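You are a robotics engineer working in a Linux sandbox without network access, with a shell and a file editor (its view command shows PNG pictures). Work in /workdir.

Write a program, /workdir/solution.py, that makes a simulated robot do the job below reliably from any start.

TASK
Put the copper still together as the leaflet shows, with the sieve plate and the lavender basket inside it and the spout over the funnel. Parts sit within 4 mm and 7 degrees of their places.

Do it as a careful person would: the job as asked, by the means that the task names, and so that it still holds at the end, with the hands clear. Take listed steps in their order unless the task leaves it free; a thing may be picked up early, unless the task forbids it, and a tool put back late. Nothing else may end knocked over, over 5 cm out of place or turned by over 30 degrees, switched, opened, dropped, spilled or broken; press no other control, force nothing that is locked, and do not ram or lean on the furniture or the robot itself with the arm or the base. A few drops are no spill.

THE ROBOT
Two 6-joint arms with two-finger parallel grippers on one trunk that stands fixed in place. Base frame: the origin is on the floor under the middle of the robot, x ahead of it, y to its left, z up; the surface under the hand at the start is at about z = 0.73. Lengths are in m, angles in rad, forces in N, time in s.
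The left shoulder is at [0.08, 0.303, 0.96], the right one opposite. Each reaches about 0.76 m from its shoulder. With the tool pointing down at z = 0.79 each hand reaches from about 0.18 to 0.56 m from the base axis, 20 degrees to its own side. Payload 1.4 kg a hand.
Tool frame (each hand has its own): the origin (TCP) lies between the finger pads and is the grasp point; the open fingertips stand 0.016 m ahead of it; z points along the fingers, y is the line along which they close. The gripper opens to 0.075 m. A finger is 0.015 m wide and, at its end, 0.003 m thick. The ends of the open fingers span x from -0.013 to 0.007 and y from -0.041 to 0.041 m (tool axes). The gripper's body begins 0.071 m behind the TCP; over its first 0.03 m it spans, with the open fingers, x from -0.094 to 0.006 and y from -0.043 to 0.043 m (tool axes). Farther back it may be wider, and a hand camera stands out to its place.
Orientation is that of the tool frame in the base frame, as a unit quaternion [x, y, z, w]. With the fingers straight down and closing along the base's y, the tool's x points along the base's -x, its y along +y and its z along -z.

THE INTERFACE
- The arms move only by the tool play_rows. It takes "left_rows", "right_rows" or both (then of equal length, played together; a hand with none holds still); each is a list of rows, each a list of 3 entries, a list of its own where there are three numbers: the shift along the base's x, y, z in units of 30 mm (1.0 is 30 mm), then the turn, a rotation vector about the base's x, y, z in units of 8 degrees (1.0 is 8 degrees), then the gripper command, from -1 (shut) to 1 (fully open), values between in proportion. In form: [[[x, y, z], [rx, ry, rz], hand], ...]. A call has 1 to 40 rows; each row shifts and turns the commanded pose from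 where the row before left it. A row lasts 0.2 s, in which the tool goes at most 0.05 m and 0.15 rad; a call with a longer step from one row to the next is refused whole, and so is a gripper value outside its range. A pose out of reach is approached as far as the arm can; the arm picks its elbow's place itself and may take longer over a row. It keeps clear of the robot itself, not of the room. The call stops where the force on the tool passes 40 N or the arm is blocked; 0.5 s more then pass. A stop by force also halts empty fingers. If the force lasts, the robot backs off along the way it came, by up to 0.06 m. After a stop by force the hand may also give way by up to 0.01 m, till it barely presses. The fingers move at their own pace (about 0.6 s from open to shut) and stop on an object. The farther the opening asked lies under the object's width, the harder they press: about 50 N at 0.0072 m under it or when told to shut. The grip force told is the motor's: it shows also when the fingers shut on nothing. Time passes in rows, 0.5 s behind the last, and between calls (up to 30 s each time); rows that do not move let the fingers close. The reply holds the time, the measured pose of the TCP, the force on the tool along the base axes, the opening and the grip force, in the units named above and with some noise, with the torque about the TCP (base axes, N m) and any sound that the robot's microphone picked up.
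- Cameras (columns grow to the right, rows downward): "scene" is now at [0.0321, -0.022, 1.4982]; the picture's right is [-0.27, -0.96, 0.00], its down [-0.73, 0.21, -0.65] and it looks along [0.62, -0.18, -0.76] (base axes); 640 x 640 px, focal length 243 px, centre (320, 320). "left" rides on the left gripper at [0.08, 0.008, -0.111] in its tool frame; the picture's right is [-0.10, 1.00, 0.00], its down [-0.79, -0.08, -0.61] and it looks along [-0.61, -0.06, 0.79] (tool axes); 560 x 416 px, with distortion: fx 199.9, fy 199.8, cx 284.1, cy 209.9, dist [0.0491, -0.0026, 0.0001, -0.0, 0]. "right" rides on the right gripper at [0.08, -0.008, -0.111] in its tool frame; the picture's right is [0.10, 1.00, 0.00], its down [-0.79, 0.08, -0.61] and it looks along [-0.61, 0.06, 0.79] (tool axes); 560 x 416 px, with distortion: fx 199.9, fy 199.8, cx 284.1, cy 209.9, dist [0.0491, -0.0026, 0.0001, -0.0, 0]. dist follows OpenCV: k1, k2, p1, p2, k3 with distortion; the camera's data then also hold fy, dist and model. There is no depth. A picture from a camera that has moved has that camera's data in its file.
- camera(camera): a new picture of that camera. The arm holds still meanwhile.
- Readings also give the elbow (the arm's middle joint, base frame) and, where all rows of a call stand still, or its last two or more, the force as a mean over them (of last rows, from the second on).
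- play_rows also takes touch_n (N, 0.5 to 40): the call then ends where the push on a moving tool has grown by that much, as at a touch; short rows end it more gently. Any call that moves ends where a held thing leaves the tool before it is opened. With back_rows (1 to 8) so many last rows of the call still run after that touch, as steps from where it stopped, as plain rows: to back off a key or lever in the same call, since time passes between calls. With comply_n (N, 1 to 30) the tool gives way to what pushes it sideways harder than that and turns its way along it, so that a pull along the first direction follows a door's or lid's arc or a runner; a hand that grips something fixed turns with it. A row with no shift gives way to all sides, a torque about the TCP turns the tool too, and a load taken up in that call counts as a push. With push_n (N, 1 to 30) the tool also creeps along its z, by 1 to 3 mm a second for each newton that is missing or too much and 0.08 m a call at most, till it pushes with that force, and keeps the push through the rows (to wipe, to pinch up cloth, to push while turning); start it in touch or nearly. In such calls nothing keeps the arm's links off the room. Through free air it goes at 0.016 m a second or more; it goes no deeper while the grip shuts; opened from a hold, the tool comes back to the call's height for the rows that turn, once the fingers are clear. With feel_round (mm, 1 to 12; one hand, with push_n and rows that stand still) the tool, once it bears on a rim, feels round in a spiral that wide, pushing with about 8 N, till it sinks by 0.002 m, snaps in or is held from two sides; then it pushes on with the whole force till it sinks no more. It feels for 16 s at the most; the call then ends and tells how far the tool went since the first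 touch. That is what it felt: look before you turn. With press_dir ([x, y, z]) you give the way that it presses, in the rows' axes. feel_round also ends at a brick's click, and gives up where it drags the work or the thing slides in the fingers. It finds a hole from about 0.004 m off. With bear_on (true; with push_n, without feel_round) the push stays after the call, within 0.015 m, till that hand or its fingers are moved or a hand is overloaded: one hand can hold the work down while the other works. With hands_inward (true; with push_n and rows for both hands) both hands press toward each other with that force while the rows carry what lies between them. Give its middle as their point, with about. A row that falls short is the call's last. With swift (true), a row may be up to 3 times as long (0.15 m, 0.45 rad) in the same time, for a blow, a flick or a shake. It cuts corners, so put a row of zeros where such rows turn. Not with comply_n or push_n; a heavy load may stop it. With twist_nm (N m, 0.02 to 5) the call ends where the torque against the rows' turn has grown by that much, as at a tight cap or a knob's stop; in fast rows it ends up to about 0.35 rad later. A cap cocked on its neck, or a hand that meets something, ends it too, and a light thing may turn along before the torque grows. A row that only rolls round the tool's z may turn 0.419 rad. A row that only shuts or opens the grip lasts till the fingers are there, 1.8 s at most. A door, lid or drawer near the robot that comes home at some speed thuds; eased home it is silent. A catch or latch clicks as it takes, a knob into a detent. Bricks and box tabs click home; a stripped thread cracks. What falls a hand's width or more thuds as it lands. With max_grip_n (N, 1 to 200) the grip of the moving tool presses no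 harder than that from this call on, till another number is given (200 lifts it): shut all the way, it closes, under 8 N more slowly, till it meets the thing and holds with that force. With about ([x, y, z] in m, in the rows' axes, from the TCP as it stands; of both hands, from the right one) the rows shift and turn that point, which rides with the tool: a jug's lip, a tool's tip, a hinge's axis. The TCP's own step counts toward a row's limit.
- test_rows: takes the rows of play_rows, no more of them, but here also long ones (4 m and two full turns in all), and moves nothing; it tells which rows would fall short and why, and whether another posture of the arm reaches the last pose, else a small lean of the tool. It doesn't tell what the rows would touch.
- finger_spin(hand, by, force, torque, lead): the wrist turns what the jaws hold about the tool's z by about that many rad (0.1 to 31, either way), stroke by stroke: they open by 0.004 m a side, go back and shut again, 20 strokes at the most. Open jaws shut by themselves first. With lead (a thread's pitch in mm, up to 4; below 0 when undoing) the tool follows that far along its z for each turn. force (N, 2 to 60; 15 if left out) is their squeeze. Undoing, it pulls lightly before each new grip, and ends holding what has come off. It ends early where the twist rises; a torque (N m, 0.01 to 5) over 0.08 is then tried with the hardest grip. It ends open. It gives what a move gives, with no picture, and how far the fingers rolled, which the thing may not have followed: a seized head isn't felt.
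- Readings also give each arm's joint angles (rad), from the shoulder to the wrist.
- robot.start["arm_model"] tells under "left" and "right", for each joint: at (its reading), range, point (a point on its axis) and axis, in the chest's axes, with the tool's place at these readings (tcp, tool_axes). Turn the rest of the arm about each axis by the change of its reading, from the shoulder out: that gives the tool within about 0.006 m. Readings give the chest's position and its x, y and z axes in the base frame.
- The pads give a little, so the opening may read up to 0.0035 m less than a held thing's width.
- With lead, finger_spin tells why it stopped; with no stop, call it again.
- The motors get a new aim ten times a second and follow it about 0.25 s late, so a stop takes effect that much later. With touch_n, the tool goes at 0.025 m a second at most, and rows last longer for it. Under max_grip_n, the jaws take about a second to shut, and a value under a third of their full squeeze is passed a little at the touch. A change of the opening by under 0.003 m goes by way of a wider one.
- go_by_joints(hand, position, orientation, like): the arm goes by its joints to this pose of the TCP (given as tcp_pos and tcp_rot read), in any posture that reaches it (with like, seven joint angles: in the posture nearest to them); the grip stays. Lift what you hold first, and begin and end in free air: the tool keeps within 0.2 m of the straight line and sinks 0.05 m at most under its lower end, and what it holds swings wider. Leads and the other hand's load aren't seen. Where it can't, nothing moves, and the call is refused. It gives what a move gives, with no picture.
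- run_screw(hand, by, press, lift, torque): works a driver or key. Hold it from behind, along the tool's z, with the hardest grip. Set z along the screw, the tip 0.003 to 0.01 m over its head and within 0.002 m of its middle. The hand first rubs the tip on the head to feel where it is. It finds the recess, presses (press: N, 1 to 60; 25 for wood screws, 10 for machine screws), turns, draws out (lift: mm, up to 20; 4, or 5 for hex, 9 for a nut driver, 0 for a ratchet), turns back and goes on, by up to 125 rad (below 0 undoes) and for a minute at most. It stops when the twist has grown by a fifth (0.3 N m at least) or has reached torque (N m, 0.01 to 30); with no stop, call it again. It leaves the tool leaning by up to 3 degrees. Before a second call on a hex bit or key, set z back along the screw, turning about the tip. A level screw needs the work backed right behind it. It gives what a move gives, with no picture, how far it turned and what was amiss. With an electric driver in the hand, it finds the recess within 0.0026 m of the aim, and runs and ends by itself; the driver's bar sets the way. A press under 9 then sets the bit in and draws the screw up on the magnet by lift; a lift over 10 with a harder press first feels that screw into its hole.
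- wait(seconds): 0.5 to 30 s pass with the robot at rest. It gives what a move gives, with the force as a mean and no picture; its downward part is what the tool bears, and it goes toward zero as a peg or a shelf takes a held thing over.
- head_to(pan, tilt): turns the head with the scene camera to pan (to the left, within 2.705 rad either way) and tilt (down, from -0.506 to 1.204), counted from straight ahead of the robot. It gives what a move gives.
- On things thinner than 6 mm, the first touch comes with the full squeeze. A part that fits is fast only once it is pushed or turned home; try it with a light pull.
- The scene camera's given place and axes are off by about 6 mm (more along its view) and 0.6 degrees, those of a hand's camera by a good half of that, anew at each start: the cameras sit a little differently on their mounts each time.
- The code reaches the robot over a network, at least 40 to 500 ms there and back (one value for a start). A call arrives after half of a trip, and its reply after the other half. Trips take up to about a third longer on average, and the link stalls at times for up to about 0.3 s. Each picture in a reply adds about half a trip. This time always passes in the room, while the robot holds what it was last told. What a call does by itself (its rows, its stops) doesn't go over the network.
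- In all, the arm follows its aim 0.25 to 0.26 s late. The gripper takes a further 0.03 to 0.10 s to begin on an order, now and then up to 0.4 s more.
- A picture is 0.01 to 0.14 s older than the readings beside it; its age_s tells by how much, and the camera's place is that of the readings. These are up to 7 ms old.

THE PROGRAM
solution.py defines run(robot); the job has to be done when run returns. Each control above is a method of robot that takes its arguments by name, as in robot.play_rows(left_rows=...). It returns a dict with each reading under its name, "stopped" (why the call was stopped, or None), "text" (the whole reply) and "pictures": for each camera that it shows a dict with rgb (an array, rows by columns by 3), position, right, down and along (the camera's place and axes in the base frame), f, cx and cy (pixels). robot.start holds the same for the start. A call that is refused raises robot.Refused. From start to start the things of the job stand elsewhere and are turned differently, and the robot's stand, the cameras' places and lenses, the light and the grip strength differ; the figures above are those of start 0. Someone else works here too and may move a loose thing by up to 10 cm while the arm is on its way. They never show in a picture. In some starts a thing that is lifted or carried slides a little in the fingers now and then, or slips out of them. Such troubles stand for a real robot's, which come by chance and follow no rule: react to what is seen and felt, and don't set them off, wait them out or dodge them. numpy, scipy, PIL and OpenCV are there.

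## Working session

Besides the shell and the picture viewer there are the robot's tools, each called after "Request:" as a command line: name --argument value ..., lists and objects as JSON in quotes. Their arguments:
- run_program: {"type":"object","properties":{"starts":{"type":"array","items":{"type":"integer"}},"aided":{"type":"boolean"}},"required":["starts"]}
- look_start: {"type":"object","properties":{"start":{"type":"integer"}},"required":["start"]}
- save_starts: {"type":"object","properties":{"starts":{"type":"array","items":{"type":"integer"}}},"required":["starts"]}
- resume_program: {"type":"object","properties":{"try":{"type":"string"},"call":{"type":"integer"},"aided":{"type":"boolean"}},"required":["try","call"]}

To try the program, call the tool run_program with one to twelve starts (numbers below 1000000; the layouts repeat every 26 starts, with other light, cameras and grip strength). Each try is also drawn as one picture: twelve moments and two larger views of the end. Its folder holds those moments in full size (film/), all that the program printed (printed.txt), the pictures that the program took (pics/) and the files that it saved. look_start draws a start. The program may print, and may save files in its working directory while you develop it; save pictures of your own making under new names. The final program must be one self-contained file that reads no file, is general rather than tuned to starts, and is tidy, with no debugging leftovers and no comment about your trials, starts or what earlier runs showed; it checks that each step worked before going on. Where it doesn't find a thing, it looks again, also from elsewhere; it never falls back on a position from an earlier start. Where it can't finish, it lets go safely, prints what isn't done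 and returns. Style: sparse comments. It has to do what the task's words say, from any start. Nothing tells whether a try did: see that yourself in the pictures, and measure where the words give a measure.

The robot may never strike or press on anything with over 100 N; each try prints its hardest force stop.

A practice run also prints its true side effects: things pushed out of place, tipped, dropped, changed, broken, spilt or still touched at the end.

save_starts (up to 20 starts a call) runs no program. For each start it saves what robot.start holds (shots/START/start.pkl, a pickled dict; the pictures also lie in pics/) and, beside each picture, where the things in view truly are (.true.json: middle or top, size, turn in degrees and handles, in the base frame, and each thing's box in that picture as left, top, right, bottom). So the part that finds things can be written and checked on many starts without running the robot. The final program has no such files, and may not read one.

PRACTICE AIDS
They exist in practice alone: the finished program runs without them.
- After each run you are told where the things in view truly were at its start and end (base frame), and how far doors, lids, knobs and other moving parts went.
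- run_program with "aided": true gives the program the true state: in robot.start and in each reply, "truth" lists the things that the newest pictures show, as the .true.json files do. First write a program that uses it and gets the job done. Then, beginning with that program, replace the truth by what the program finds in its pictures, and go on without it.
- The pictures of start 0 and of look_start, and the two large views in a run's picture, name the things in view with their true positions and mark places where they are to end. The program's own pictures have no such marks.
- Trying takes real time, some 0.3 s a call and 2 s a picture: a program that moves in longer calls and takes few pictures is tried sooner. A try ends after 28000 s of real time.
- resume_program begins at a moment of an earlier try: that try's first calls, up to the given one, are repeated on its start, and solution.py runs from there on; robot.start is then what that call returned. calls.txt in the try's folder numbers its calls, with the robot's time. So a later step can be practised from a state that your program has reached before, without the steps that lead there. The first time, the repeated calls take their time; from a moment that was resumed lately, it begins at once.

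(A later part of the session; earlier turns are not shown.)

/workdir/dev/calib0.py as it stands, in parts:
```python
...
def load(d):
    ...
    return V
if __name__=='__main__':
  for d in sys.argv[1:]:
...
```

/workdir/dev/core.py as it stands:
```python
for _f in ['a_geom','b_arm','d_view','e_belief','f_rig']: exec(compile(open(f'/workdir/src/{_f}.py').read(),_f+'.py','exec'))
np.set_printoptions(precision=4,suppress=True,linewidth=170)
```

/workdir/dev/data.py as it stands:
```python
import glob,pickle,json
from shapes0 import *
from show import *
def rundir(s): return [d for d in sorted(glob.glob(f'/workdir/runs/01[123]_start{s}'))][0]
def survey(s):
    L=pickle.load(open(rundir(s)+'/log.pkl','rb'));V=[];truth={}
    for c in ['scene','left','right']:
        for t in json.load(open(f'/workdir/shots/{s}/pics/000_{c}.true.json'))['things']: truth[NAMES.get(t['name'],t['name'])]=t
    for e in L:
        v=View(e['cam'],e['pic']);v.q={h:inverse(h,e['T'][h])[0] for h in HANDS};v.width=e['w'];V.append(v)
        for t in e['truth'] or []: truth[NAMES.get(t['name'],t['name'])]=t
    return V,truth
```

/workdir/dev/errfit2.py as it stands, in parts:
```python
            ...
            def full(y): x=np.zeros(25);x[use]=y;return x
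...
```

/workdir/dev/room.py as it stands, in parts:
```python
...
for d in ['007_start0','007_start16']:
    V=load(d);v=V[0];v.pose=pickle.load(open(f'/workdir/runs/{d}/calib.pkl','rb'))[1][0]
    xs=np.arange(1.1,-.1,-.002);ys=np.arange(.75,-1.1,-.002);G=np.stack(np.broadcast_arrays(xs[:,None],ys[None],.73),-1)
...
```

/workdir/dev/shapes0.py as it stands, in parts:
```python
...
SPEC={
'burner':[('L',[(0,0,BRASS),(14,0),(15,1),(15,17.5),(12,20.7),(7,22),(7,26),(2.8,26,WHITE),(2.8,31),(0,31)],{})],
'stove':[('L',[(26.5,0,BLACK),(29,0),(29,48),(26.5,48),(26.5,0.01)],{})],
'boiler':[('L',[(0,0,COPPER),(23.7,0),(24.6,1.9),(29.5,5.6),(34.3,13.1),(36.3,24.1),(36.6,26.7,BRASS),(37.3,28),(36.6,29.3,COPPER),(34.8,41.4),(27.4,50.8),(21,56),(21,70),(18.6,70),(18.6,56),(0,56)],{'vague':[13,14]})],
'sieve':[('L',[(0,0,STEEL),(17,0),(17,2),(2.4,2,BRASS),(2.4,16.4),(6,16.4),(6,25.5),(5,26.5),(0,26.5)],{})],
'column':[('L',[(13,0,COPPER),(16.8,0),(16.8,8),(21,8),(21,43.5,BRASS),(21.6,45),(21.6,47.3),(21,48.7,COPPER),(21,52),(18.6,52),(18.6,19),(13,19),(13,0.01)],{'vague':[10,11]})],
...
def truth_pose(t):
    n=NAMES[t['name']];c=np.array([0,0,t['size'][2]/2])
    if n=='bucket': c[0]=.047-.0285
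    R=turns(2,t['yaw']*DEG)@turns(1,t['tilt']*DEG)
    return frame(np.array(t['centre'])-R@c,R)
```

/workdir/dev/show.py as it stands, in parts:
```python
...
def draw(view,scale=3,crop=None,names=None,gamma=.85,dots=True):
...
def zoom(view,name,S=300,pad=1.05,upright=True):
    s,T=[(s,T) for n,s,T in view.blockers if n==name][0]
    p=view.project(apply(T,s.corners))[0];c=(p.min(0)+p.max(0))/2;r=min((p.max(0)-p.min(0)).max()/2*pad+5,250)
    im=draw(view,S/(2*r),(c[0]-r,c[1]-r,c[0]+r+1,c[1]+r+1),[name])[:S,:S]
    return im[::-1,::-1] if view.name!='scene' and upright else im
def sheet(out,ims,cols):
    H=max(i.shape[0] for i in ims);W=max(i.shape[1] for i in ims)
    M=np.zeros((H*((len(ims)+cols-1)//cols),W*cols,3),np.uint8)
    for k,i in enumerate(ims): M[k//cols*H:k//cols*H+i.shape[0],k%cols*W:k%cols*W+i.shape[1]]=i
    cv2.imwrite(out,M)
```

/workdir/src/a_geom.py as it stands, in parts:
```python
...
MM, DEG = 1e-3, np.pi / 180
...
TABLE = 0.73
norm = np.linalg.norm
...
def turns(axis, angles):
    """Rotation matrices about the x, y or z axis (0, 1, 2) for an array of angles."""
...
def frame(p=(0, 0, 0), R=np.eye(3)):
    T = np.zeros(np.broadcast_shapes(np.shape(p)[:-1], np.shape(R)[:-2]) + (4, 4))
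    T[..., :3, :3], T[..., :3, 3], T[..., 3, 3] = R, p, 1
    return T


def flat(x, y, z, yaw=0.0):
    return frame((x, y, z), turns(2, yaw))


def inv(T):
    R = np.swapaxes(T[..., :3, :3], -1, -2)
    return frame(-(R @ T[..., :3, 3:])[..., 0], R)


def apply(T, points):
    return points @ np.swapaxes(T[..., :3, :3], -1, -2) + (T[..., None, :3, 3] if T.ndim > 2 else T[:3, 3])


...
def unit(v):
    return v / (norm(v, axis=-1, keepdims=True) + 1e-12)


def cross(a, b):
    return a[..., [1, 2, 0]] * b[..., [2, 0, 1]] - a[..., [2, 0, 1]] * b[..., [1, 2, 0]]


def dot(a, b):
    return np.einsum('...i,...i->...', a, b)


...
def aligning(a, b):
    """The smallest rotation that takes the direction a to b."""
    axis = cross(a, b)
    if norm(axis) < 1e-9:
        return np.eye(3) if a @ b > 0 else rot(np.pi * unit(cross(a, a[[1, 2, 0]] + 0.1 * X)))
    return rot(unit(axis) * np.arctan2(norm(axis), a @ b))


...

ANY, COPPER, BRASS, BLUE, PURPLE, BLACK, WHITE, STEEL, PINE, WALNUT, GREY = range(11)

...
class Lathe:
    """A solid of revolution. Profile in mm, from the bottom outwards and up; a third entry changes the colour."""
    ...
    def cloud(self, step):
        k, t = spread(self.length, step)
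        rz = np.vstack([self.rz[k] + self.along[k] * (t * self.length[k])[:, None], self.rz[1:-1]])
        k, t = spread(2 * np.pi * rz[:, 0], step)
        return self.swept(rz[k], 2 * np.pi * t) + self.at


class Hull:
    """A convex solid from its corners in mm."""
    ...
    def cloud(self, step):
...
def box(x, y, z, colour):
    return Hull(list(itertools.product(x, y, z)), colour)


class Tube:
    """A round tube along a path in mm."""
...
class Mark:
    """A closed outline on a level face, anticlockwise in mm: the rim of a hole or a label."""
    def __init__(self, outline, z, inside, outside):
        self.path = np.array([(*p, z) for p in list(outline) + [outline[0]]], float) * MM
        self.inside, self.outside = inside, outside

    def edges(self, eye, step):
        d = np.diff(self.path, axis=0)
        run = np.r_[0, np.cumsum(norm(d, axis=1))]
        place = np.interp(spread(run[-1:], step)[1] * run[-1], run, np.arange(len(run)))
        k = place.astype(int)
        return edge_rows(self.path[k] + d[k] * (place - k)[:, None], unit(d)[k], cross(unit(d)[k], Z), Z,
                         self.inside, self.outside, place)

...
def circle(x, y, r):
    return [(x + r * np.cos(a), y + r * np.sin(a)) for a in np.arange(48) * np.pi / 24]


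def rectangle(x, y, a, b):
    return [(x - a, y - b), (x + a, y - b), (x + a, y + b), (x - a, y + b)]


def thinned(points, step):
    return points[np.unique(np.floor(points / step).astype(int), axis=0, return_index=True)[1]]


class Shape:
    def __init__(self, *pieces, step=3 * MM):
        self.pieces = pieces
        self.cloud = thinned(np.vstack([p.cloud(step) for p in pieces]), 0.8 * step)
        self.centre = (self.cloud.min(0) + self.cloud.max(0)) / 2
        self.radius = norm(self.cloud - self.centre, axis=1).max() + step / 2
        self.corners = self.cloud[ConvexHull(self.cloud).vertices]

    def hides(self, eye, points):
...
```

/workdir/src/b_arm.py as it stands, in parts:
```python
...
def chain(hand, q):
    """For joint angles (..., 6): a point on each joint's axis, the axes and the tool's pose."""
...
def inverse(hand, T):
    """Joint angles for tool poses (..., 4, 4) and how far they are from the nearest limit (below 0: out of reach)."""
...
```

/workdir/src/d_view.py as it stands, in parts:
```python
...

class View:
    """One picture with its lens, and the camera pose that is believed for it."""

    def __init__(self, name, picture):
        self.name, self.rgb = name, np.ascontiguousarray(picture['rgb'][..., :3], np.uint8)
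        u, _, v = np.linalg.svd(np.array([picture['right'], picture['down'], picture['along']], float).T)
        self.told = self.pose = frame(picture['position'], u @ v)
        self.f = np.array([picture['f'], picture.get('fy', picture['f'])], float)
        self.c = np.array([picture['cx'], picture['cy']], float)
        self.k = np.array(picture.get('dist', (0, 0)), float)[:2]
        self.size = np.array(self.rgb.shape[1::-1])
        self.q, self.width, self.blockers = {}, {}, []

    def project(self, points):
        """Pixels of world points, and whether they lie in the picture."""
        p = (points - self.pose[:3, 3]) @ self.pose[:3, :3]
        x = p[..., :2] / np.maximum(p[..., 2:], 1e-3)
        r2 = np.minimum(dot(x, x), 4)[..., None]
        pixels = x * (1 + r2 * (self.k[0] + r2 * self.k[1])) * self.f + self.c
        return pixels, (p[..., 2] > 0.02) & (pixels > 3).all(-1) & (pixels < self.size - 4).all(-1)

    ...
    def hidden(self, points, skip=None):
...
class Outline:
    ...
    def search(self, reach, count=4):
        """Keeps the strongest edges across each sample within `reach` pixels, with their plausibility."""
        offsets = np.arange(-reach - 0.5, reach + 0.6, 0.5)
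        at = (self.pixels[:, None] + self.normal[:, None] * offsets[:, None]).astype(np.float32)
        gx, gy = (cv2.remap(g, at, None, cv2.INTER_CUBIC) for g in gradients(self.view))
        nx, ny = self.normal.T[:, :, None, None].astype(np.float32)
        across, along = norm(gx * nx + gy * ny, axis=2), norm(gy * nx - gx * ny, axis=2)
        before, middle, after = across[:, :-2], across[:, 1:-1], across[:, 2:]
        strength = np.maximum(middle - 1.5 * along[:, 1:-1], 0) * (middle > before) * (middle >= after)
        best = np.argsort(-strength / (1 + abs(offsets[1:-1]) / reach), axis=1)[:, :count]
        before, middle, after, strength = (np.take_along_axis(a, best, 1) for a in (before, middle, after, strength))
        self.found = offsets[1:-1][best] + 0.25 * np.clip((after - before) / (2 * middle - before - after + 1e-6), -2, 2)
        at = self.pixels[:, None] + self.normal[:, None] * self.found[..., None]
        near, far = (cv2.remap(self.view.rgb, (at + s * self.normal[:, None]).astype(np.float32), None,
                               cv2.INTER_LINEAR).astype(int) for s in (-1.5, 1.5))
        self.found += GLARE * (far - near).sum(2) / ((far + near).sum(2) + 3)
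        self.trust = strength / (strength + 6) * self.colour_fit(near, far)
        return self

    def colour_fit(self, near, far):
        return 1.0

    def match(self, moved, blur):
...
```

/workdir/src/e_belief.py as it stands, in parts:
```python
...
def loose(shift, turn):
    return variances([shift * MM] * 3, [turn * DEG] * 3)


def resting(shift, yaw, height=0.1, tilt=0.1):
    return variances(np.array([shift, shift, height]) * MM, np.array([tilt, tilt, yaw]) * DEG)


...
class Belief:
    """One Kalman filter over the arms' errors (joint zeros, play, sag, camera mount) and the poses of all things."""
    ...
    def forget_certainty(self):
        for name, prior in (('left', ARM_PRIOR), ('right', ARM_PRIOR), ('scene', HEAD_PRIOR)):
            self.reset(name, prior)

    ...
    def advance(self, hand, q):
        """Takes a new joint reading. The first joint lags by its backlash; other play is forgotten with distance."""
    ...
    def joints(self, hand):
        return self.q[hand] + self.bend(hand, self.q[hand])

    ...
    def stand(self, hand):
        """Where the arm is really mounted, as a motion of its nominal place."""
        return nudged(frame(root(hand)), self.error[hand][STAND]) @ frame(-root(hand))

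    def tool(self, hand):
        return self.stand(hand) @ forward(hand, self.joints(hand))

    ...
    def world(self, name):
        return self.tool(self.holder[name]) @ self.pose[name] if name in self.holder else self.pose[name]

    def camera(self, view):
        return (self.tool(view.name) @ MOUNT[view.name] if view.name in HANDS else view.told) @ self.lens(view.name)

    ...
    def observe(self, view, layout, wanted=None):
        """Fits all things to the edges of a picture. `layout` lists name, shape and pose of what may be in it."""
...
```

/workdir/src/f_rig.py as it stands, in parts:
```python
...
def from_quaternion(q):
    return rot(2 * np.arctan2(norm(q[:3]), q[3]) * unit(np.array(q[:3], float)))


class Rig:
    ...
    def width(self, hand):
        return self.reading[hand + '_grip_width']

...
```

View /workdir/pics/a.png

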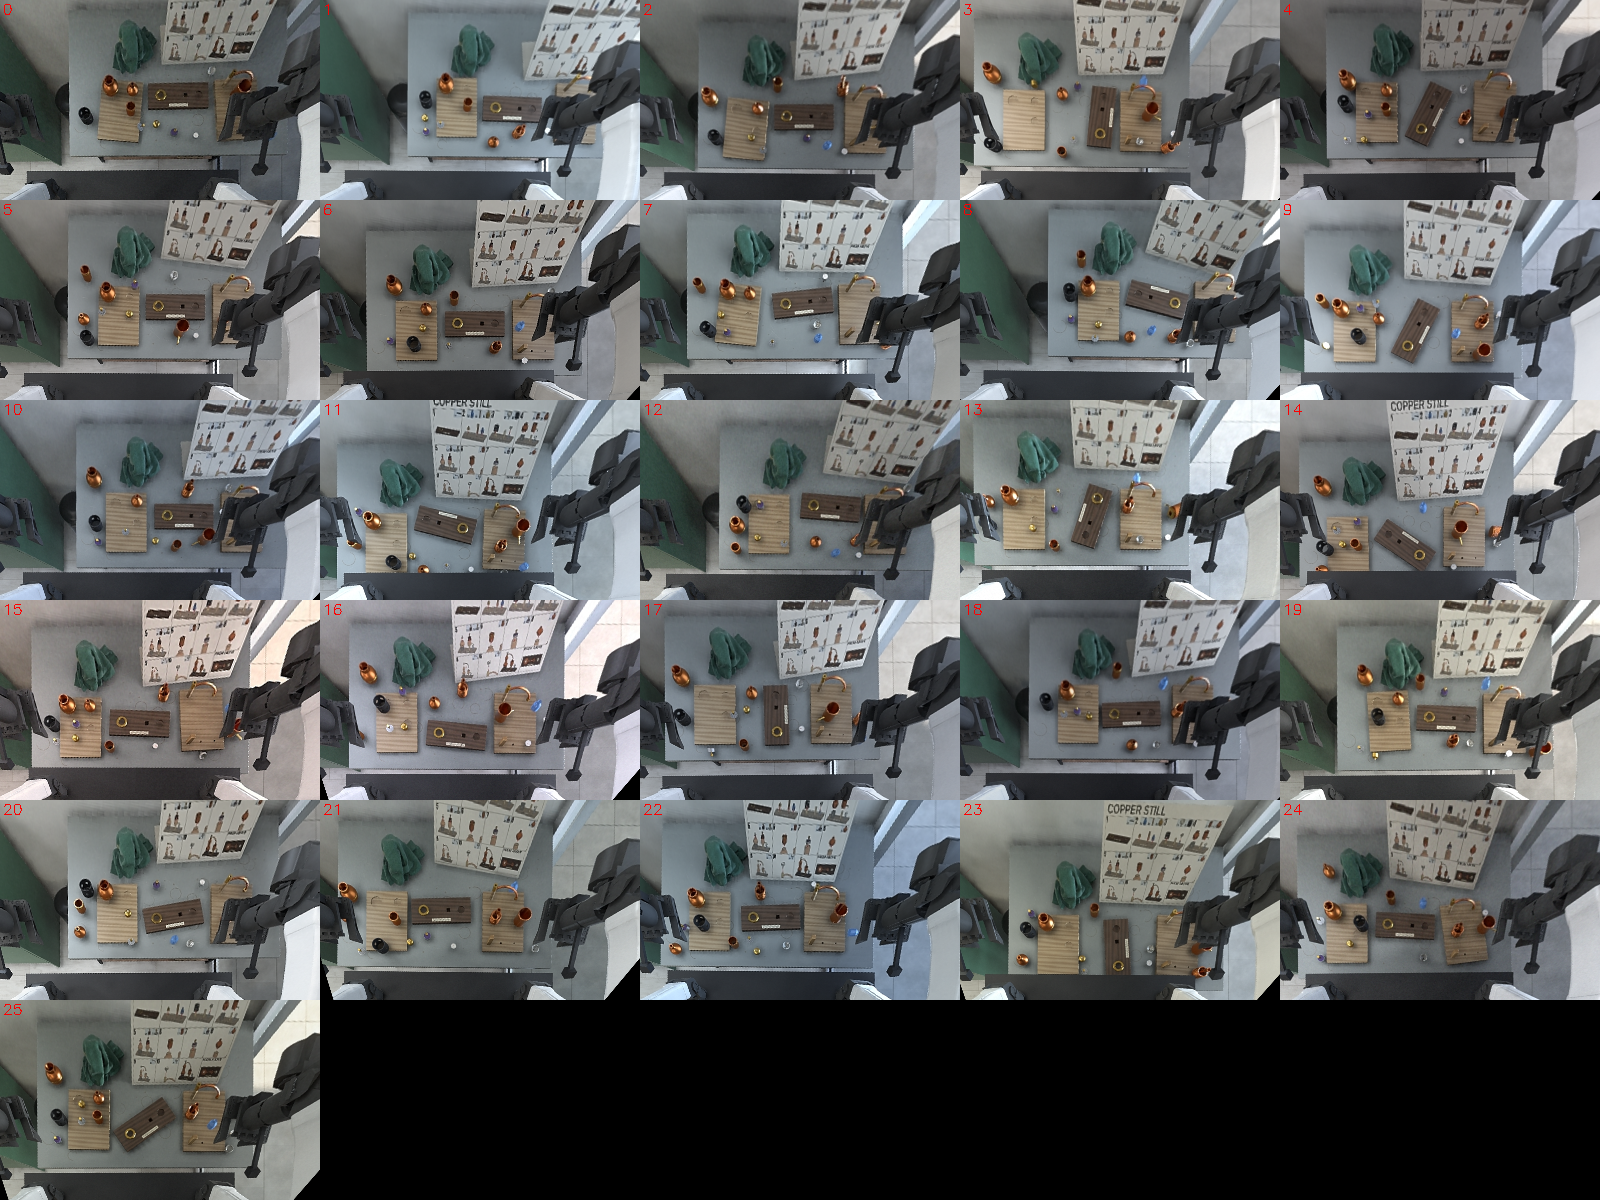

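```bash
cd /workdir; cat > src/c_shapes.py <<'E'


# ---------------------------------------------------------------- the kit (mm)

class Part:
    """A shape, where it belongs on its parent, how many ways round it fits (0: any) and where fingers can pinch it."""

    def __init__(self, parent, seat, ways, grips, *pieces):
        self.parent, self.seat, self.ways, self.shape = parent, frame(np.array(seat) * MM), ways, Shape(*pieces)
        self.grips = np.array(grips) * MM


# A grip is x, lowest z, highest z and width. The parts are listed in the leaflet's order.
PARTS = {
    'flask': Part('base', (97, 0, 11), 0, [(0, 2, 27.5, 34), (0, 38, 48, 17)],
                  Lathe([(0, 0, BLUE), (15.8, 0), (17, 1.3), (17, 27.7), (8.5, 38), (8.5, 48), (0, 48)])),
    'pillar': Part('base', (35, 0, 6), 4, [(0, 40, 78, 18)], box((-9, 9), (-9, 9), (0, 78), PINE)),
    'burner': Part('base', (-85, 0, 16), 0, [(0, 1, 17.5, 30)],
                   Lathe([(0, 0, BRASS), (14, 0), (15, 1), (15, 17.5), (12, 20.7), (7, 22), (7, 26), (2.8, 26, WHITE),
                          (2.8, 31), (0, 31)])),
    'funnel': Part('flask', (0, 0, 37), 0, [(0, 21.6, 30, 34)],
                   Lathe([(2.5, 0, WHITE), (4.3, 0), (4.3, 9.4), (17, 21.6), (17, 30), (15.2, 30), (15.2, 23),
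                          (2.5, 10.9), (2.5, 0.01)])),
    'stove': Part('base', (-85, 0, 16), 0, [(0, 30, 48, 58)],
                  Lathe([(26.5, 0, BLACK), (29, 0), (29, 48), (26.5, 48), (26.5, 0.01)])),
    'bucket': Part('pillar', (0, 0, 70), 1, [(0, 35, 70, 56.6)],
                   Lathe([(0, 10, COPPER), (28.3, 10), (28.3, 68.7), (27.5, 70), (26.2, 70), (25.8, 68), (25.8, 12.5),
                          (0, 12.5)], vague=[6]),
                   box((-19, 19), (-19, 19), (0, 10), BRASS),
                   Tube([(28, 0, 20), (59.5, 0, 19), (62, 0, 16.5), (62, 0, 9)], 3, BRASS)),
    'boiler': Part('stove', (0, 0, 44.5), 0, [(0, 56, 70, 42)],
                   Lathe([(0, 0, COPPER), (23.7, 0), (24.6, 1.9), (29.5, 5.6), (34.3, 13.1), (36.3, 24.1),
                          (36.6, 26.7, BRASS), (37.3, 28), (36.6, 29.3, COPPER), (34.8, 41.4), (27.4, 50.8), (21, 56),
                          (21, 70), (18.6, 70), (18.6, 56), (0, 56)], vague=[13, 14])),
    'coil': Part('bucket', (0, 0, 12.5), 0, [(0, 65, 78, 18)],
                 Lathe([(0, 0, COPPER), (23.6, 0), (24.9, 1.2), (24.9, 3), (24, 4), (24, 42), (18, 42), (18, 3), (4.3, 3),
                        (4.3, 65), (9, 65), (9, 78), (6.6, 78), (5.2, 75), (5.2, 68), (0, 68)], vague=[4, 5, 6, 7, 8])),
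    'sieve': Part('boiler', (0, 0, 56), 0, [(0, 16.4, 26.5, 12)],
                  Lathe([(0, 0, STEEL), (17, 0), (17, 2), (2.4, 2, BRASS), (2.4, 16.4), (6, 16.4), (6, 25.5), (5, 26.5),
                         (0, 26.5)])),
    'column': Part('boiler', (0, 0, 62), 0, [(0, 25, 52, 42)],
                   Lathe([(13, 0, COPPER), (16.8, 0), (16.8, 8), (21, 8), (21, 43.5, BRASS), (21.6, 45), (21.6, 47.3),
                          (21, 48.7, COPPER), (21, 52), (18.6, 52), (18.6, 25), (13, 25), (13, 0.01)], vague=[10, 11])),
    'basket': Part('column', (0, 0, 25), 0, [(0, 28, 38, 12), (0, 1, 16, 34.4)],
                   Lathe([(0, 0, STEEL), (16, 0), (17.2, 1.1), (17.2, 16), (15.8, 16), (15.8, 15, PURPLE),
                          (2.4, 15.2, BRASS), (2.4, 28), (6, 28), (6, 37), (5, 38), (0, 38)])),
    'helmet': Part('column', (0, 0, 44), 0, [(0, 46, 56, 18)],
                   Lathe([(0, 0, COPPER), (16.8, 0), (16.8, 8), (21, 8), (25.1, 12), (27.8, 19.7), (26.6, 28.1),
                          (20.3, 36.1), (11.8, 41.6), (9, 45.7), (9, 56), (6.6, 56), (5.2, 53), (5.2, 46), (0, 46)])),
    'swan': Part('coil', (-60, 0, 69), 1, [(-60, 68, 91, 18), (-8, 79.5, 88, 8.8), (15, 71.5, 80, 8.8)],
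                 Lathe([(0, 56, COPPER), (4, 56), (4, 65, BRASS), (9, 65), (9, 91), (4.2, 91), (3.3, 89), (3.3, 80),
                        (0, 80)], at=(-60, 0, 0)),
                 Lathe([(0, 0, COPPER), (4, 0), (4, 9.3, BRASS), (8, 9.3), (8, 16), (0, 16)], at=(60, 0, 0)),
                 Tube([(-52.2, 0, 72.4), (-35.9, 0, 81.8), (-18.5, 0, 84.9), (3.3, 0, 81.6), (22.7, 0, 71.8),
                       (41.1, 0, 55), (53.5, 0, 38.5), (59.3, 0, 25.7), (60, 0, 15)], 4.4, COPPER)),
    'thermometer': Part('swan', (-60, 0, 80), 0, [(0, 21, 31, 26)],
                        Lathe([(0, 0, STEEL), (2.9, 0), (2.9, 21), (13, 21), (13, 31), (12.2, 31, WHITE), (0, 31)])),
}
SHAPES = {name: part.shape for name, part in PARTS.items()} | {
    'base': Shape(box((-145, 145), (-60, 60), (0, 16), WALNUT),
                  Lathe([(16.3, 16, BRASS), (25.3, 16), (25.3, 20), (23.7, 22), (16.3, 22), (16.3, 16.01)], at=(-85, 0, 0)),
                  Mark(circle(97, 0, 18), 16, WALNUT, WALNUT), Mark(rectangle(35, 0, 9.6, 9.6), 16, WALNUT, WALNUT),
                  Mark(rectangle(0, -47, 45, 6.5), 16, WHITE, WALNUT)),
    'boiler board': Shape(box((-100, 100), (-145, 145), (0, 12), PINE)),
    'cooler board': Shape(box((-100, 100), (-145, 145), (0, 16), PINE),
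                          Lathe([(0, 16, PINE), (9, 16), (9, 72), (0, 72)], at=(-60, 112, 0))),
    'leaflet': Shape(Hull([(x, y, z) for x in (-210, 210) for y, z in ((-96, 0), (-92, 0), (44, 264), (40, 265))], ANY),
                     step=8 * MM),
    'table': Shape(Mark(rectangle(0, 0, 350, 530), 0, GREY, ANY), box((-340, 340), (-520, 520), (-30, -29), GREY), step=0.05),
}


# ---------------------------------------------------------------- the gripper (mm, tool axes)

def finger(side):
    sections = [(15, -2.6, 6.6, -0.3, 2.6), (-12, -26, 6.9, -0.2, 6.9), (-30.2, -42.3, 7.8, 1.2, 13.3),
                (-48, -65.7, 8, 2.7, 20.5), (-55, -88.5, 8.1, 2.6, 22.6), (-67, -89, 8.5, 3.5, 22)]
    hulls = [Hull([(x, side * y, s[0]) for s in pair for x in s[1:3] for y in s[3:]], BLACK, crease=-2)
             for pair in zip(sections, sections[1:])]
    for hull in hulls:
        z = hull.corners[hull.ends, 2]
        real = (z[:, 0] != z[:, 1]) | (z[:, 0] > 0)
        hull.ends, hull.faces = hull.ends[real], hull.faces[real]
    return Shape(*hulls)


FINGERS = {side: finger(side) for side in (1, -1)}
PALM = Shape(box((-94, 8), (-60, 60), (-84, -67), BLACK), box((-94, 8), (-46, 46), (-101, -84), BLACK),
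             box((-60, -20), (-40, 40), (-70, -60), BLACK),
             Lathe([(0, -200, BLACK), (32, -200), (32, -101), (0, -101)], at=(-44, 0, 0)), step=6 * MM)
CAMERAS = {hand: Shape(Hull(apply(MOUNT[hand], box((-22, 22), (-22, 22), (-26, 1), BLACK).corners) / MM, BLACK),
                       box((-20, 85), (-14, 14), (-140, -118), BLACK), step=6 * MM) for hand in HANDS}
LIMB = Shape(Tube([(0, 0, -20), (0, 0, 275)], 45, ANY), step=0.03)
E
sed -i "s/'b_arm','d_view'/'b_arm','c_shapes','d_view'/" dev/core.py; cd dev; cat > cal1.py <<'E'
from data import *
import sys,time
def robot_shapes(B,v):
    out=[]
    for h in HANDS:
        T=B.tool(h);P=chain(h,B.joints(h))[0]
        out+=[(h+':%d'%s if v.name==h else h+':',FINGERS[s],T@frame((0,s*v.width[h]/2,0))) for s in (1,-1)]+[(h+':',PALM,T)]
        if v.name!=h: out+=[(h+':',CAMERAS[h],T)]+[(h+':',LIMB,frame(P[k],aligning(Z,unit(P[k+1]-P[k])))) for k in (1,2)]
    return out
def calibrate(s):
    V,tr=survey(s);B=Belief();good=[]
    for n,t in tr.items():
        if n in SPEC: B.put(n,truth_pose(t),resting(.5,.5,.3,.1) if not t['tilt'] else loose(3,30));good+=[n]*(not t['tilt'])
    lay=lambda v:[(n,SHAPES[n],B.world(n)) for n in B.pose]+robot_shapes(B,v)
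    for lap in range(2):
        B.forget_certainty()
        for v in V:
            for h in HANDS: B.advance(h,v.q[h])
            B.observe(v,lay,good+list(HANDS)*lap)
    return V,tr,B
if __name__=='__main__':
    for s in map(int,sys.argv[1:]):
        V,tr,B=calibrate(s);pickle.dump(([v.pose for v in V],B.error,B.pose),open(rundir(s)+'/calib.pkl','wb'))
E
export OMP_NUM_THREADS=1; time (python cal1.py $(seq 0 2 25) & python cal1.py $(seq 1 2 25); wait)
```

```text
real	1m12.416s
user	2m1.534s
sys	0m1.158s
```

```bash
cd /workdir/dev; cat >> data.py <<'E'
def calibrated(s):
    V,tr=survey(s);P,E,poses=pickle.load(open(rundir(s)+'/calib.pkl','rb'))
    for v,p in zip(V,P): v.pose=p
    return V,tr,E,poses
E
cat > room3.py <<'E'
from data import *
from cal1 import robot_shapes
ims=[]
for s,c in [(17,(.615,-.02)),(8,(.615,-.32)),(3,(.565,.03))]:
    V,tr,E,poses=calibrated(s);B=Belief();B.error=E
    for v in (V[0],V[9]):
        for h in HANDS: B.advance(h,v.q[h])
        v.blockers=[('table',SHAPES['table'],flat(*c,TABLE))]+robot_shapes(B,v)
        if 'still leaflet' in tr: t=tr['still leaflet'];v.blockers.append(('leaflet',SHAPES['leaflet'],flat(*t['centre'][:2],TABLE,t['yaw']*DEG)))
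        ims.append(draw(v,1.3,(100,130,600,500)) if v.name=='scene' else draw(v,1.15)[::-1,::-1])
sheet('/workdir/pics/a.png',ims[:4],2)
E
python room3.py
```

```text
(no output)
```

View /workdir/pics/a.png

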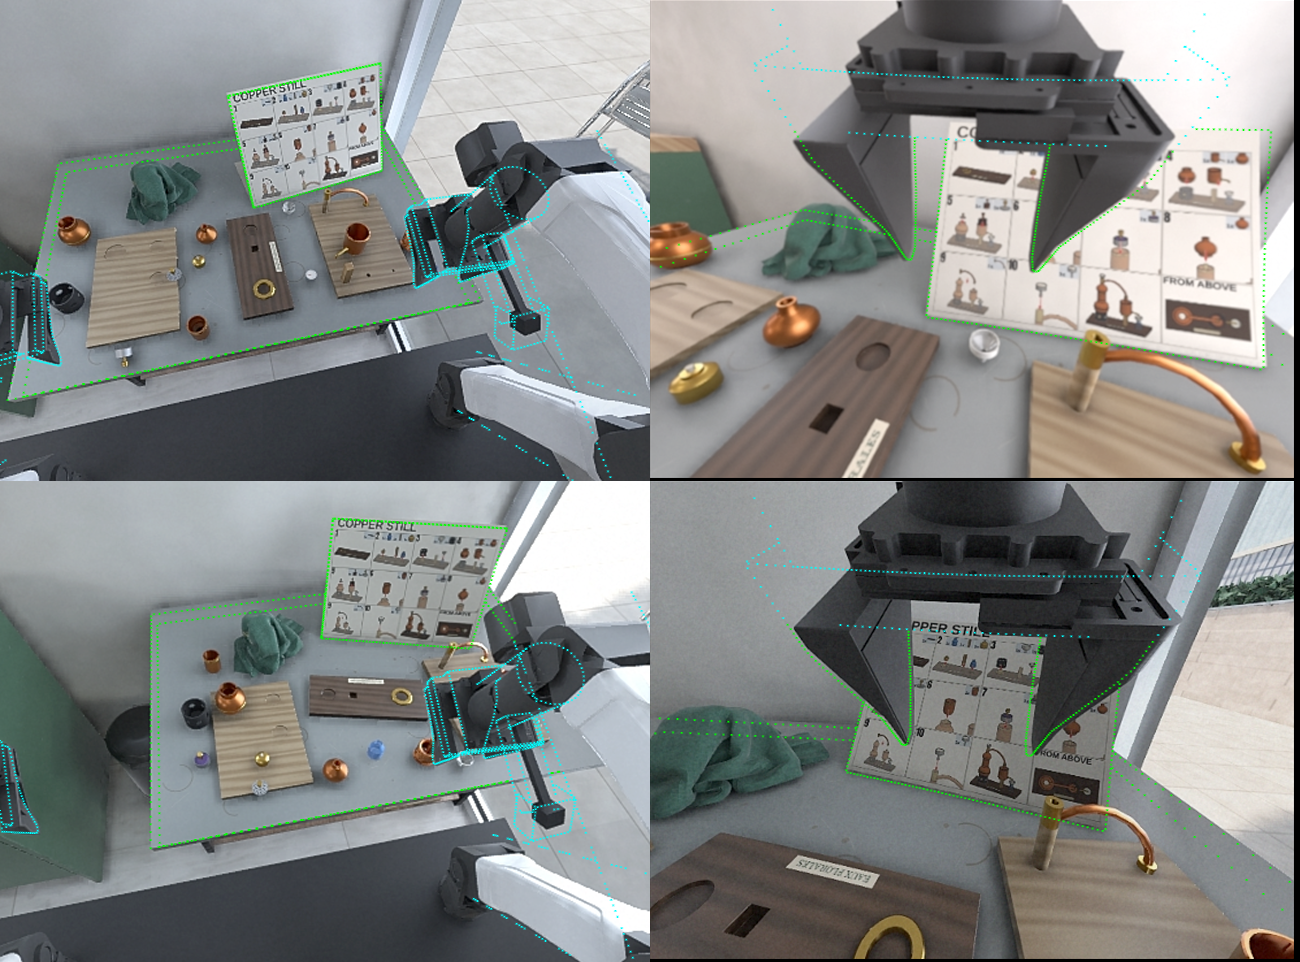

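```bash
cd /workdir/dev; cat > arm3.py <<'E'
from data import *
from cal1 import robot_shapes
cam={h:Shape(Hull(apply(MOUNT[h],box((-13,13),(-13,13),(-26,-3),BLACK).corners)/MM,BLACK),Tube([(0,0,-112),apply(MOUNT[h],np.array([0,0,-.015]))/MM],7,BLACK)) for h in HANDS}
WR=Shape(box((-32,68),(-30,30),(-30,30),BLACK),box((-30,68),(-33,33),(30,104),BLACK))
FO=Shape(box((-30,245),(-35,35),(25,95),BLACK),step=.02)
ims=[]
def add(v,B,h):
    T=B.tool(h);q=B.joints(h);P,A,_=chain(h,q);st=B.stand(h)
    L=st@frame(P[4],np.array([A[4],A[3],cross(A[4],A[3])]).T);F=st@frame(P[2],turns(2,q[0])@turns(1,q[1]+q[2]-np.pi/2))
    v.blockers=[('a',cam[h],T),('b:',WR,L),('c',FO,F),('d',PALM,T)];bl=v.blockers
    c=v.project(P[4]*.6+T[:3,3]*.4)[0];v.hidden=lambda p,s=None:np.zeros(len(p),bool)
    ims.append(draw(v,1.8,(c[0]-125,c[1]-125,c[0]+125,c[1]+125)))
for s,h in [(17,'right'),(3,'right'),(1,'left'),(2,'left'),(11,'right'),(9,'right')]:
    V,tr,E,poses=calibrated(s);B=Belief();B.error=E
    if s==17: v=V[0]
    else:
        st=pickle.load(open(f'/workdir/shots/{s}/start.pkl','rb'));v=View('scene',st['pictures']['scene']);v.pose=B.camera(v)
        v.q={g:inverse(g,frame(st[g+'_tcp_pos'],from_quaternion(st[g+'_tcp_rot'])))[0] for g in HANDS}
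    for g in HANDS: B.advance(g,v.q[g])
    add(v,B,h)
sheet('/workdir/pics/a.png',ims,3)
E
python arm3.py
```

```text
(no output)
```

View /workdir/pics/a.png

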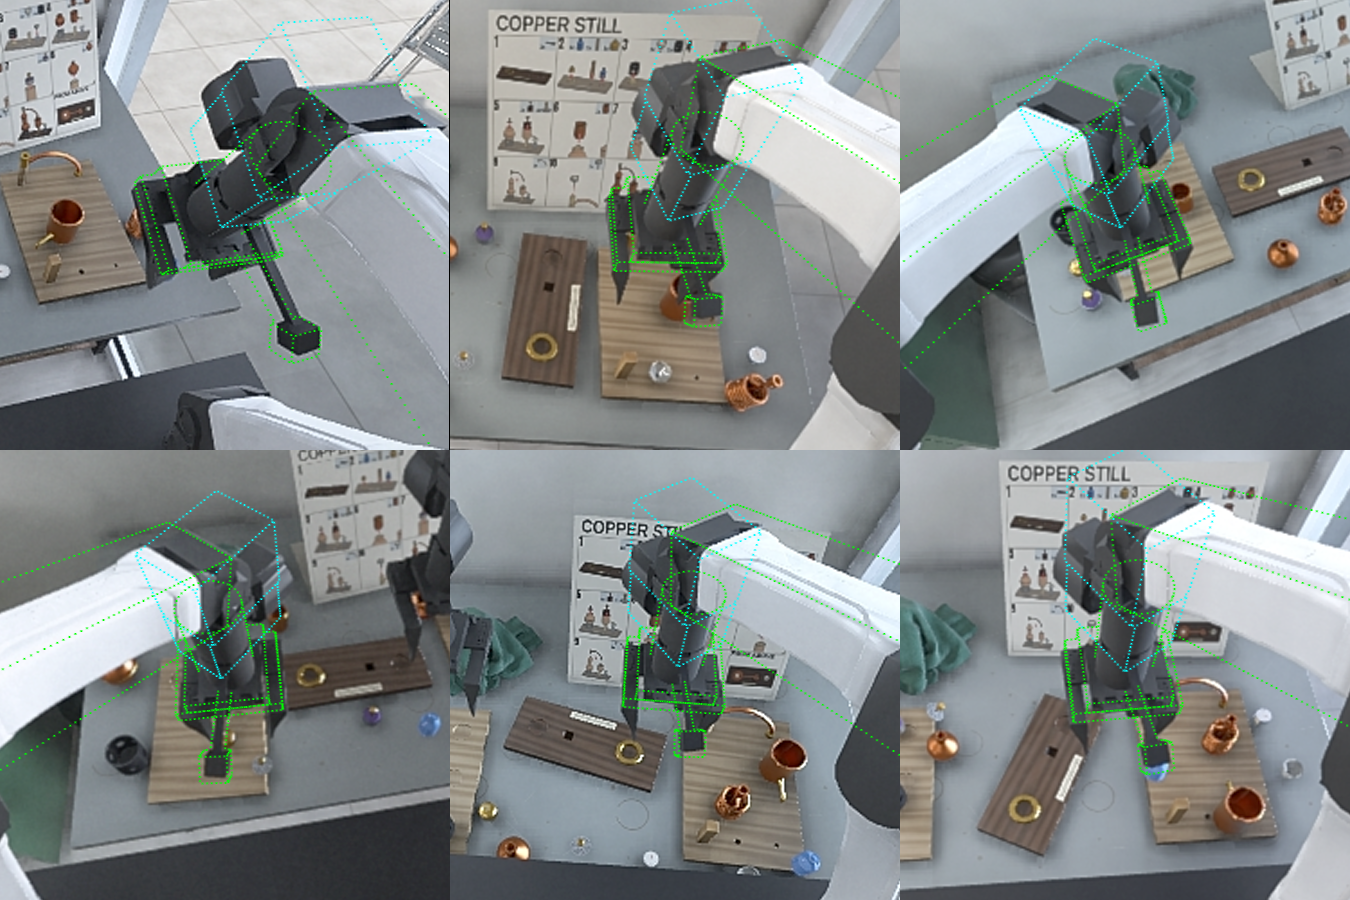

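```bash
cd /workdir/dev; cat > room4.py <<'E'
from data import *
ims=[]
def line(im,v,a,b,col,sc=1):
    p,ok=v.project(np.linspace(a,b,80))
    for q in p[ok]: cv2.circle(im,tuple(np.rint(q*sc).astype(int)),1,col,-1)
for s,c,ks in [(23,(.465,-.12),(0,6,7)),(17,(.615,-.02),(0,9,12))]:
    V,tr,E,poses=calibrated(s)
    for k in ks:
        v=V[k];im=np.ascontiguousarray(v.rgb[...,::-1]);im=(255*(im/255)**.7).astype(np.uint8)
        for z,col in ((.85,(0,0,255)),(.89,(0,255,0)),(.93,(255,255,0))):
            f=(1.5-z)/.77;x=.03+.16*f;line(im,v,(x,-.52*f,z),(x,.52*f,z),col)
        for dy,col in ((0,(0,0,255)),(.05,(0,255,0)),(.1,(255,255,0))):
            y=c[1]-.53-dy;line(im,v,(c[0]+.35,y,.5),(c[0]+.35,y,1.6),col);line(im,v,(-.3,y,0),(1,y,0),col)
        ims.append(im[130:546,40:600] if k==0 else im[::-1,::-1])
sheet('/workdir/pics/a.png',ims,3)
E
python room4.py
```

```text
(no output)
```

View /workdir/pics/a.png

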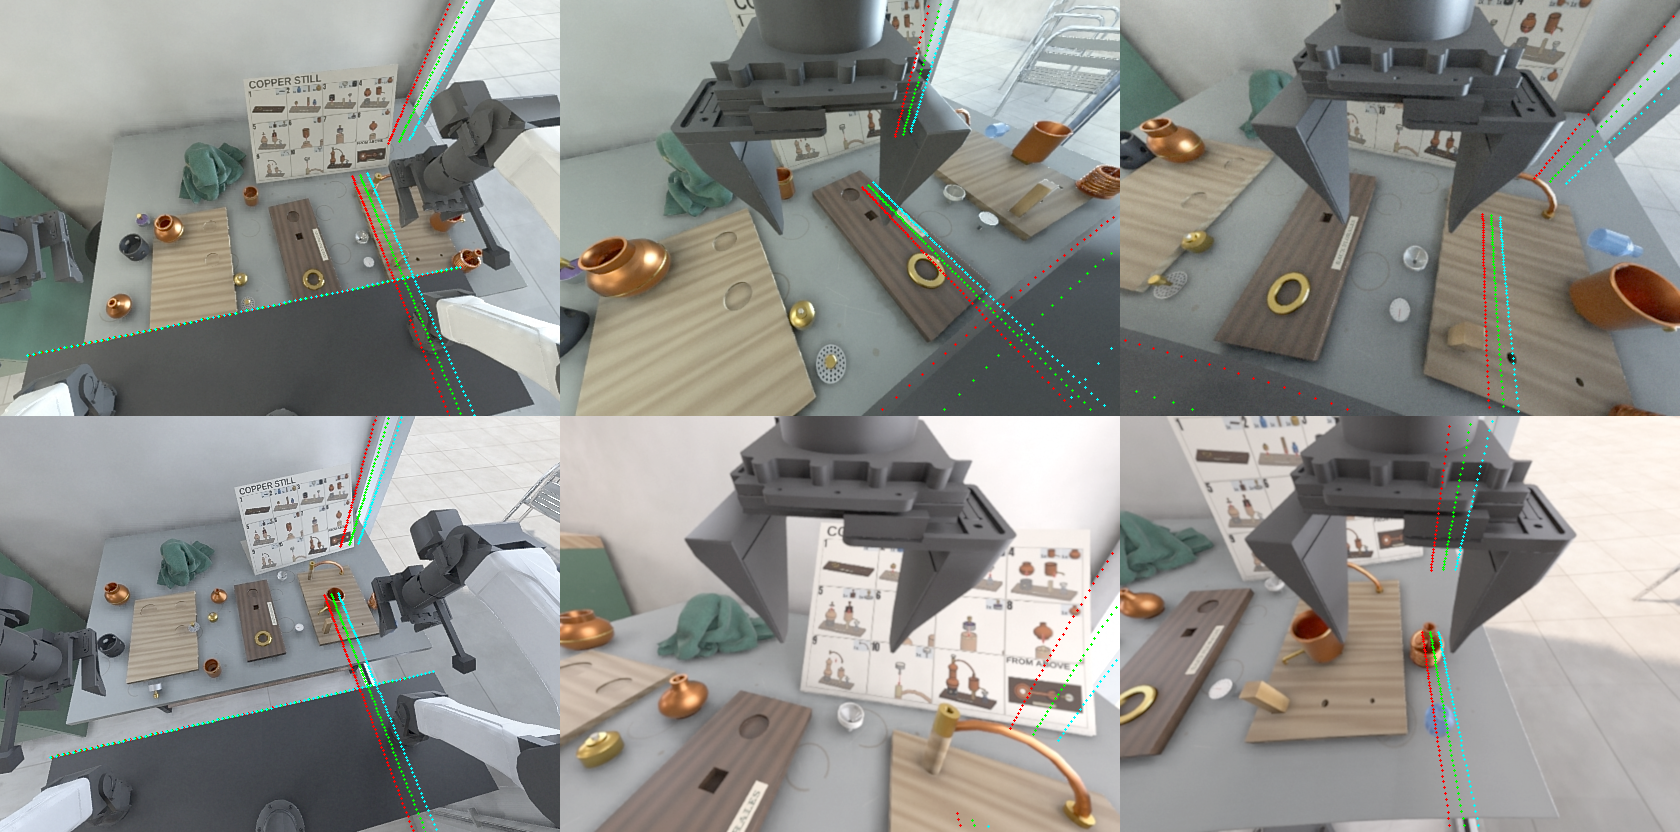

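```bash
cd /workdir; python - <<'E'
import re
p='src/a_geom.py';s=open(p).read()
s=s.replace("WALNUT, GREY = range(11)","WALNUT, GREY, GREEN = range(12)")
s=s.replace("""        self.corners = self.cloud[ConvexHull(self.cloud).vertices]
""","""        self.hulls = [(c := p.cloud(step))[ConvexHull(c).vertices] for p in pieces if not isinstance(p, Mark)]
        self.colours = sorted({int(c) for p in pieces for c in np.ravel(p.colour)})
""")
s=s.replace("self.inside, self.outside = inside, outside","self.colour, self.outside = inside, outside").replace("self.inside, self.outside, place","self.colour, self.outside, place")
s=s.replace("""        self.pieces = pieces
        self.cloud = thinned(np.vstack([p.cloud(step) for p in pieces]), 0.8 * step)
""","""        self.pieces, clouds = pieces, [p.cloud(step) for p in pieces]
        self.cloud = thinned(np.vstack(clouds), 0.8 * step)
""").replace("[(c := p.cloud(step))[ConvexHull(c).vertices] for p in pieces if not isinstance(p, Mark)]","[c[ConvexHull(c).vertices] for p, c in zip(pieces, clouds) if not isinstance(p, Mark)]")
open(p,'w').write(s)
p='src/c_shapes.py';s=open(p).read()
a=s.index("CAMERAS =")
s=s[:a]+'''CAMERAS = {hand: Shape(Hull(apply(mount, box((-14, 14), (-14, 14), (-27, -1), BLACK).corners) / MM, BLACK),
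                       Tube([(-15, 0, -118), apply(mount, -0.015 * Z) / MM], 8, BLACK), step=6 * MM)
           for hand, mount in MOUNT.items()}
LIMB_RADIUS = 0.047
PLATFORM = Shape(box((-170, 168), (-445, 445), (810, 842), BLACK), step=0.05)


def limbs(hand, q):
    """Centres of the spheres that cover an arm from its upper arm to its wrist."""
    points, axes, _ = chain(hand, q)
    shoulder, elbow, pitch, wrist = (points[..., k, :] for k in (1, 2, 3, 4))
    return np.stack([shoulder + t * (elbow - shoulder) for t in (0.6, 0.8)]
                    + [elbow + t * (pitch - elbow) for t in np.linspace(0, 1, 6)]
                    + [wrist, wrist + 0.04 * axes[..., 4, :]], -2)
'''
s=s.replace("""Shape(Mark(rectangle(0, 0, 350, 530), 0, GREY, ANY), box((-340, 340), (-520, 520), (-30, -29), GREY), step=0.05),""","""Shape(Hull([(x, y, z) for x, y in rectangle(0, 0, 350, 530) for z in (0, -0.1)], GREY), step=0.05),""")
open(p,'w').write(s)
p='src/d_view.py';s=open(p).read()
s=s.replace('''

class View:''','''
# Mean, spread and correlations of each material's log colour (R/G, G/B, G) relative to the table's.
MATERIALS = {
    COPPER: (0.54, 0.57, -0.73, 0.14, 0.18, 0.40, 0.85, -0.72, -0.59),
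    BRASS: (0.21, 0.56, -0.34, 0.08, 0.22, 0.44, 0.83, -0.68, -0.49),
    BLUE: (-0.28, -0.33, -0.13, 0.08, 0.08, 0.22, 0.76, -0.34, 0),
    PURPLE: (0.19, -0.44, -0.67, 0.05, 0.08, 0.25, 0, 0, 0),
    BLACK: (0.01, -0.04, -1.3, 0.055, 0.07, 0.40, 0.69, 0, 0),
    WHITE: (0.02, 0, 0.24, 0.035, 0.04, 0.30, 0.6, 0, -0.3),
    STEEL: (0, -0.03, -0.08, 0.04, 0.05, 0.32, 0.75, 0, -0.2),
    PINE: (0.16, 0.19, -0.10, 0.046, 0.07, 0.22, 0.88, -0.47, -0.44),
    WALNUT: (0.13, 0.05, -0.45, 0.06, 0.06, 0.25, 0.86, -0.75, -0.65),
    GREY: (0, 0, 0, 0.038, 0.045, 0.16, 0.85, 0, 0),
    GREEN: (-0.38, 0.1, -0.5, 0.1, 0.06, 0.3, -0.3, 0.3, 0),
}
TINT_LOW, TINT_STEP, TINT_BINS = np.array([-1, -1, -3]), np.array([0.025, 0.025, 0.125]), np.array([88, 100, 36])


def tints(rgb):
    r, g, b = np.moveaxis(np.log(rgb + np.float32(6)), -1, 0)
    return np.stack([r - g, g - b, g], -1)


def likeness_table():
    """For each material and tint: how well the material explains it, next to the one that does so best."""
    grid = (np.indices(TINT_BINS).reshape(3, -1).T + 0.5) * TINT_STEP + TINT_LOW
    density = np.full((len(MATERIALS) + 1, len(grid)), 0.02)
    for colour, (*m, ab, al, bl) in MATERIALS.items():
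        cov = np.array([[1, ab, al], [ab, 1, bl], [al, bl, 1]]) * np.outer(m[3:], m[3:])
        far = dot((grid - m[:3]) @ np.linalg.inv(cov), grid - m[:3])
        density[colour] = 0.07 * (1 + far / 5) ** -4 / np.sqrt(np.linalg.det(cov))
    density[ANY] = density.max(0)
    return (density / (density + 0.1 * density[ANY]) * 1.1).astype(np.float32)


LIKENESS = likeness_table()


class View:''')
s=s.replace('''        self.q, self.width, self.blockers = {}, {}, []
''','''        self.q, self.width, self.blockers, self.white = {}, {}, [], None

    def balance(self):
        """Takes the table's colour from the spots where it should be bare."""
        spots = np.mgrid[0.27:0.8:0.02, -0.5:0.3:0.02, TABLE:1].reshape(3, -1).T
        spots = spots[self.project(spots)[1]]
        spots = spots[~self.hidden(spots + MM * Z)]
        x, y = self.project(spots)[0].astype(int).T
        seen = tints(self.rgb[y, x] if len(spots) > 20 else self.rgb[::9, ::9].reshape(-1, 3))
        self.white = np.array([-0.04, -0.03, 4.9])
        for width in (2.5, 2, 1.5, 1, 1):
            weight = np.exp(-0.5 * norm((seen - self.white) / (0.04, 0.04, 0.25) / width, axis=1) ** 2) + 1e-12
            self.white = weight @ seen / weight.sum()

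    def tint_bins(self, rgb):
        if self.white is None:
            self.balance()
        bins = ((tints(rgb) - self.white - TINT_LOW) / TINT_STEP).astype(int)
        return np.ravel_multi_index(np.moveaxis(bins, -1, 0), TINT_BINS, 'clip')
''')
s=s.replace('''        self.trust = strength / (strength + 6) * self.colour_fit(near, far)
        return self

    def colour_fit(self, near, far):
        return 1.0
''','''        self.trust = strength / (strength + 6)
        for rgb, colour in ((near, self.rows[:, 12:13]), (far, self.rows[:, 13:14])):
            self.trust *= 0.12 + 0.88 * LIKENESS[colour.astype(int), self.view.tint_bins(rgb)]
        return self
''')
open(p,'w').write(s)
E
sed -i 's/apply(T,s.corners)/apply(T,np.vstack(s.hulls))/' dev/show.py
cd dev; cat > cls.py <<'E'
from data import *
import sys
PAL=np.array([(0,0,0),(30,90,220),(0,220,240),(255,140,0),(200,0,160),(40,40,40),(255,255,255),(200,200,160),(120,180,210),(40,50,110),(130,130,130),(0,160,0)],np.uint8)
ims=[]
for s,k in [(22,0),(15,0),(12,0),(22,8),(15,11),(12,5)]:
    V,tr,E,poses=calibrated(s);v=V[k]
    b=v.tint_bins(v.rgb);im=PAL[1+LIKENESS[1:,b].argmax(0)]*(LIKENESS[1:,b].max(0)>.9)[...,None];print(v.white)
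    f=(lambda i:cv2.resize(i[170:470,110:514],(448,333),interpolation=0)) if k==0 else (lambda i:cv2.resize(np.ascontiguousarray(i[::-1,::-1]),(448,333),interpolation=0))
    ims.append(f(im))
sheet('/workdir/pics/a.png',ims,3)
E
time python cls.py
```

```text
[-0.1116 -0.0746  4.7786]
[0.0278 0.0116 4.8162]
[-0.0549 -0.0113  4.7936]
[-0.0531 -0.0583  4.8853]
[-0.0692 -0.0365  4.8133]
[-0.0824 -0.0217  4.9699]
real	0m2.897s
user	0m1.829s
sys	0m0.219s
```

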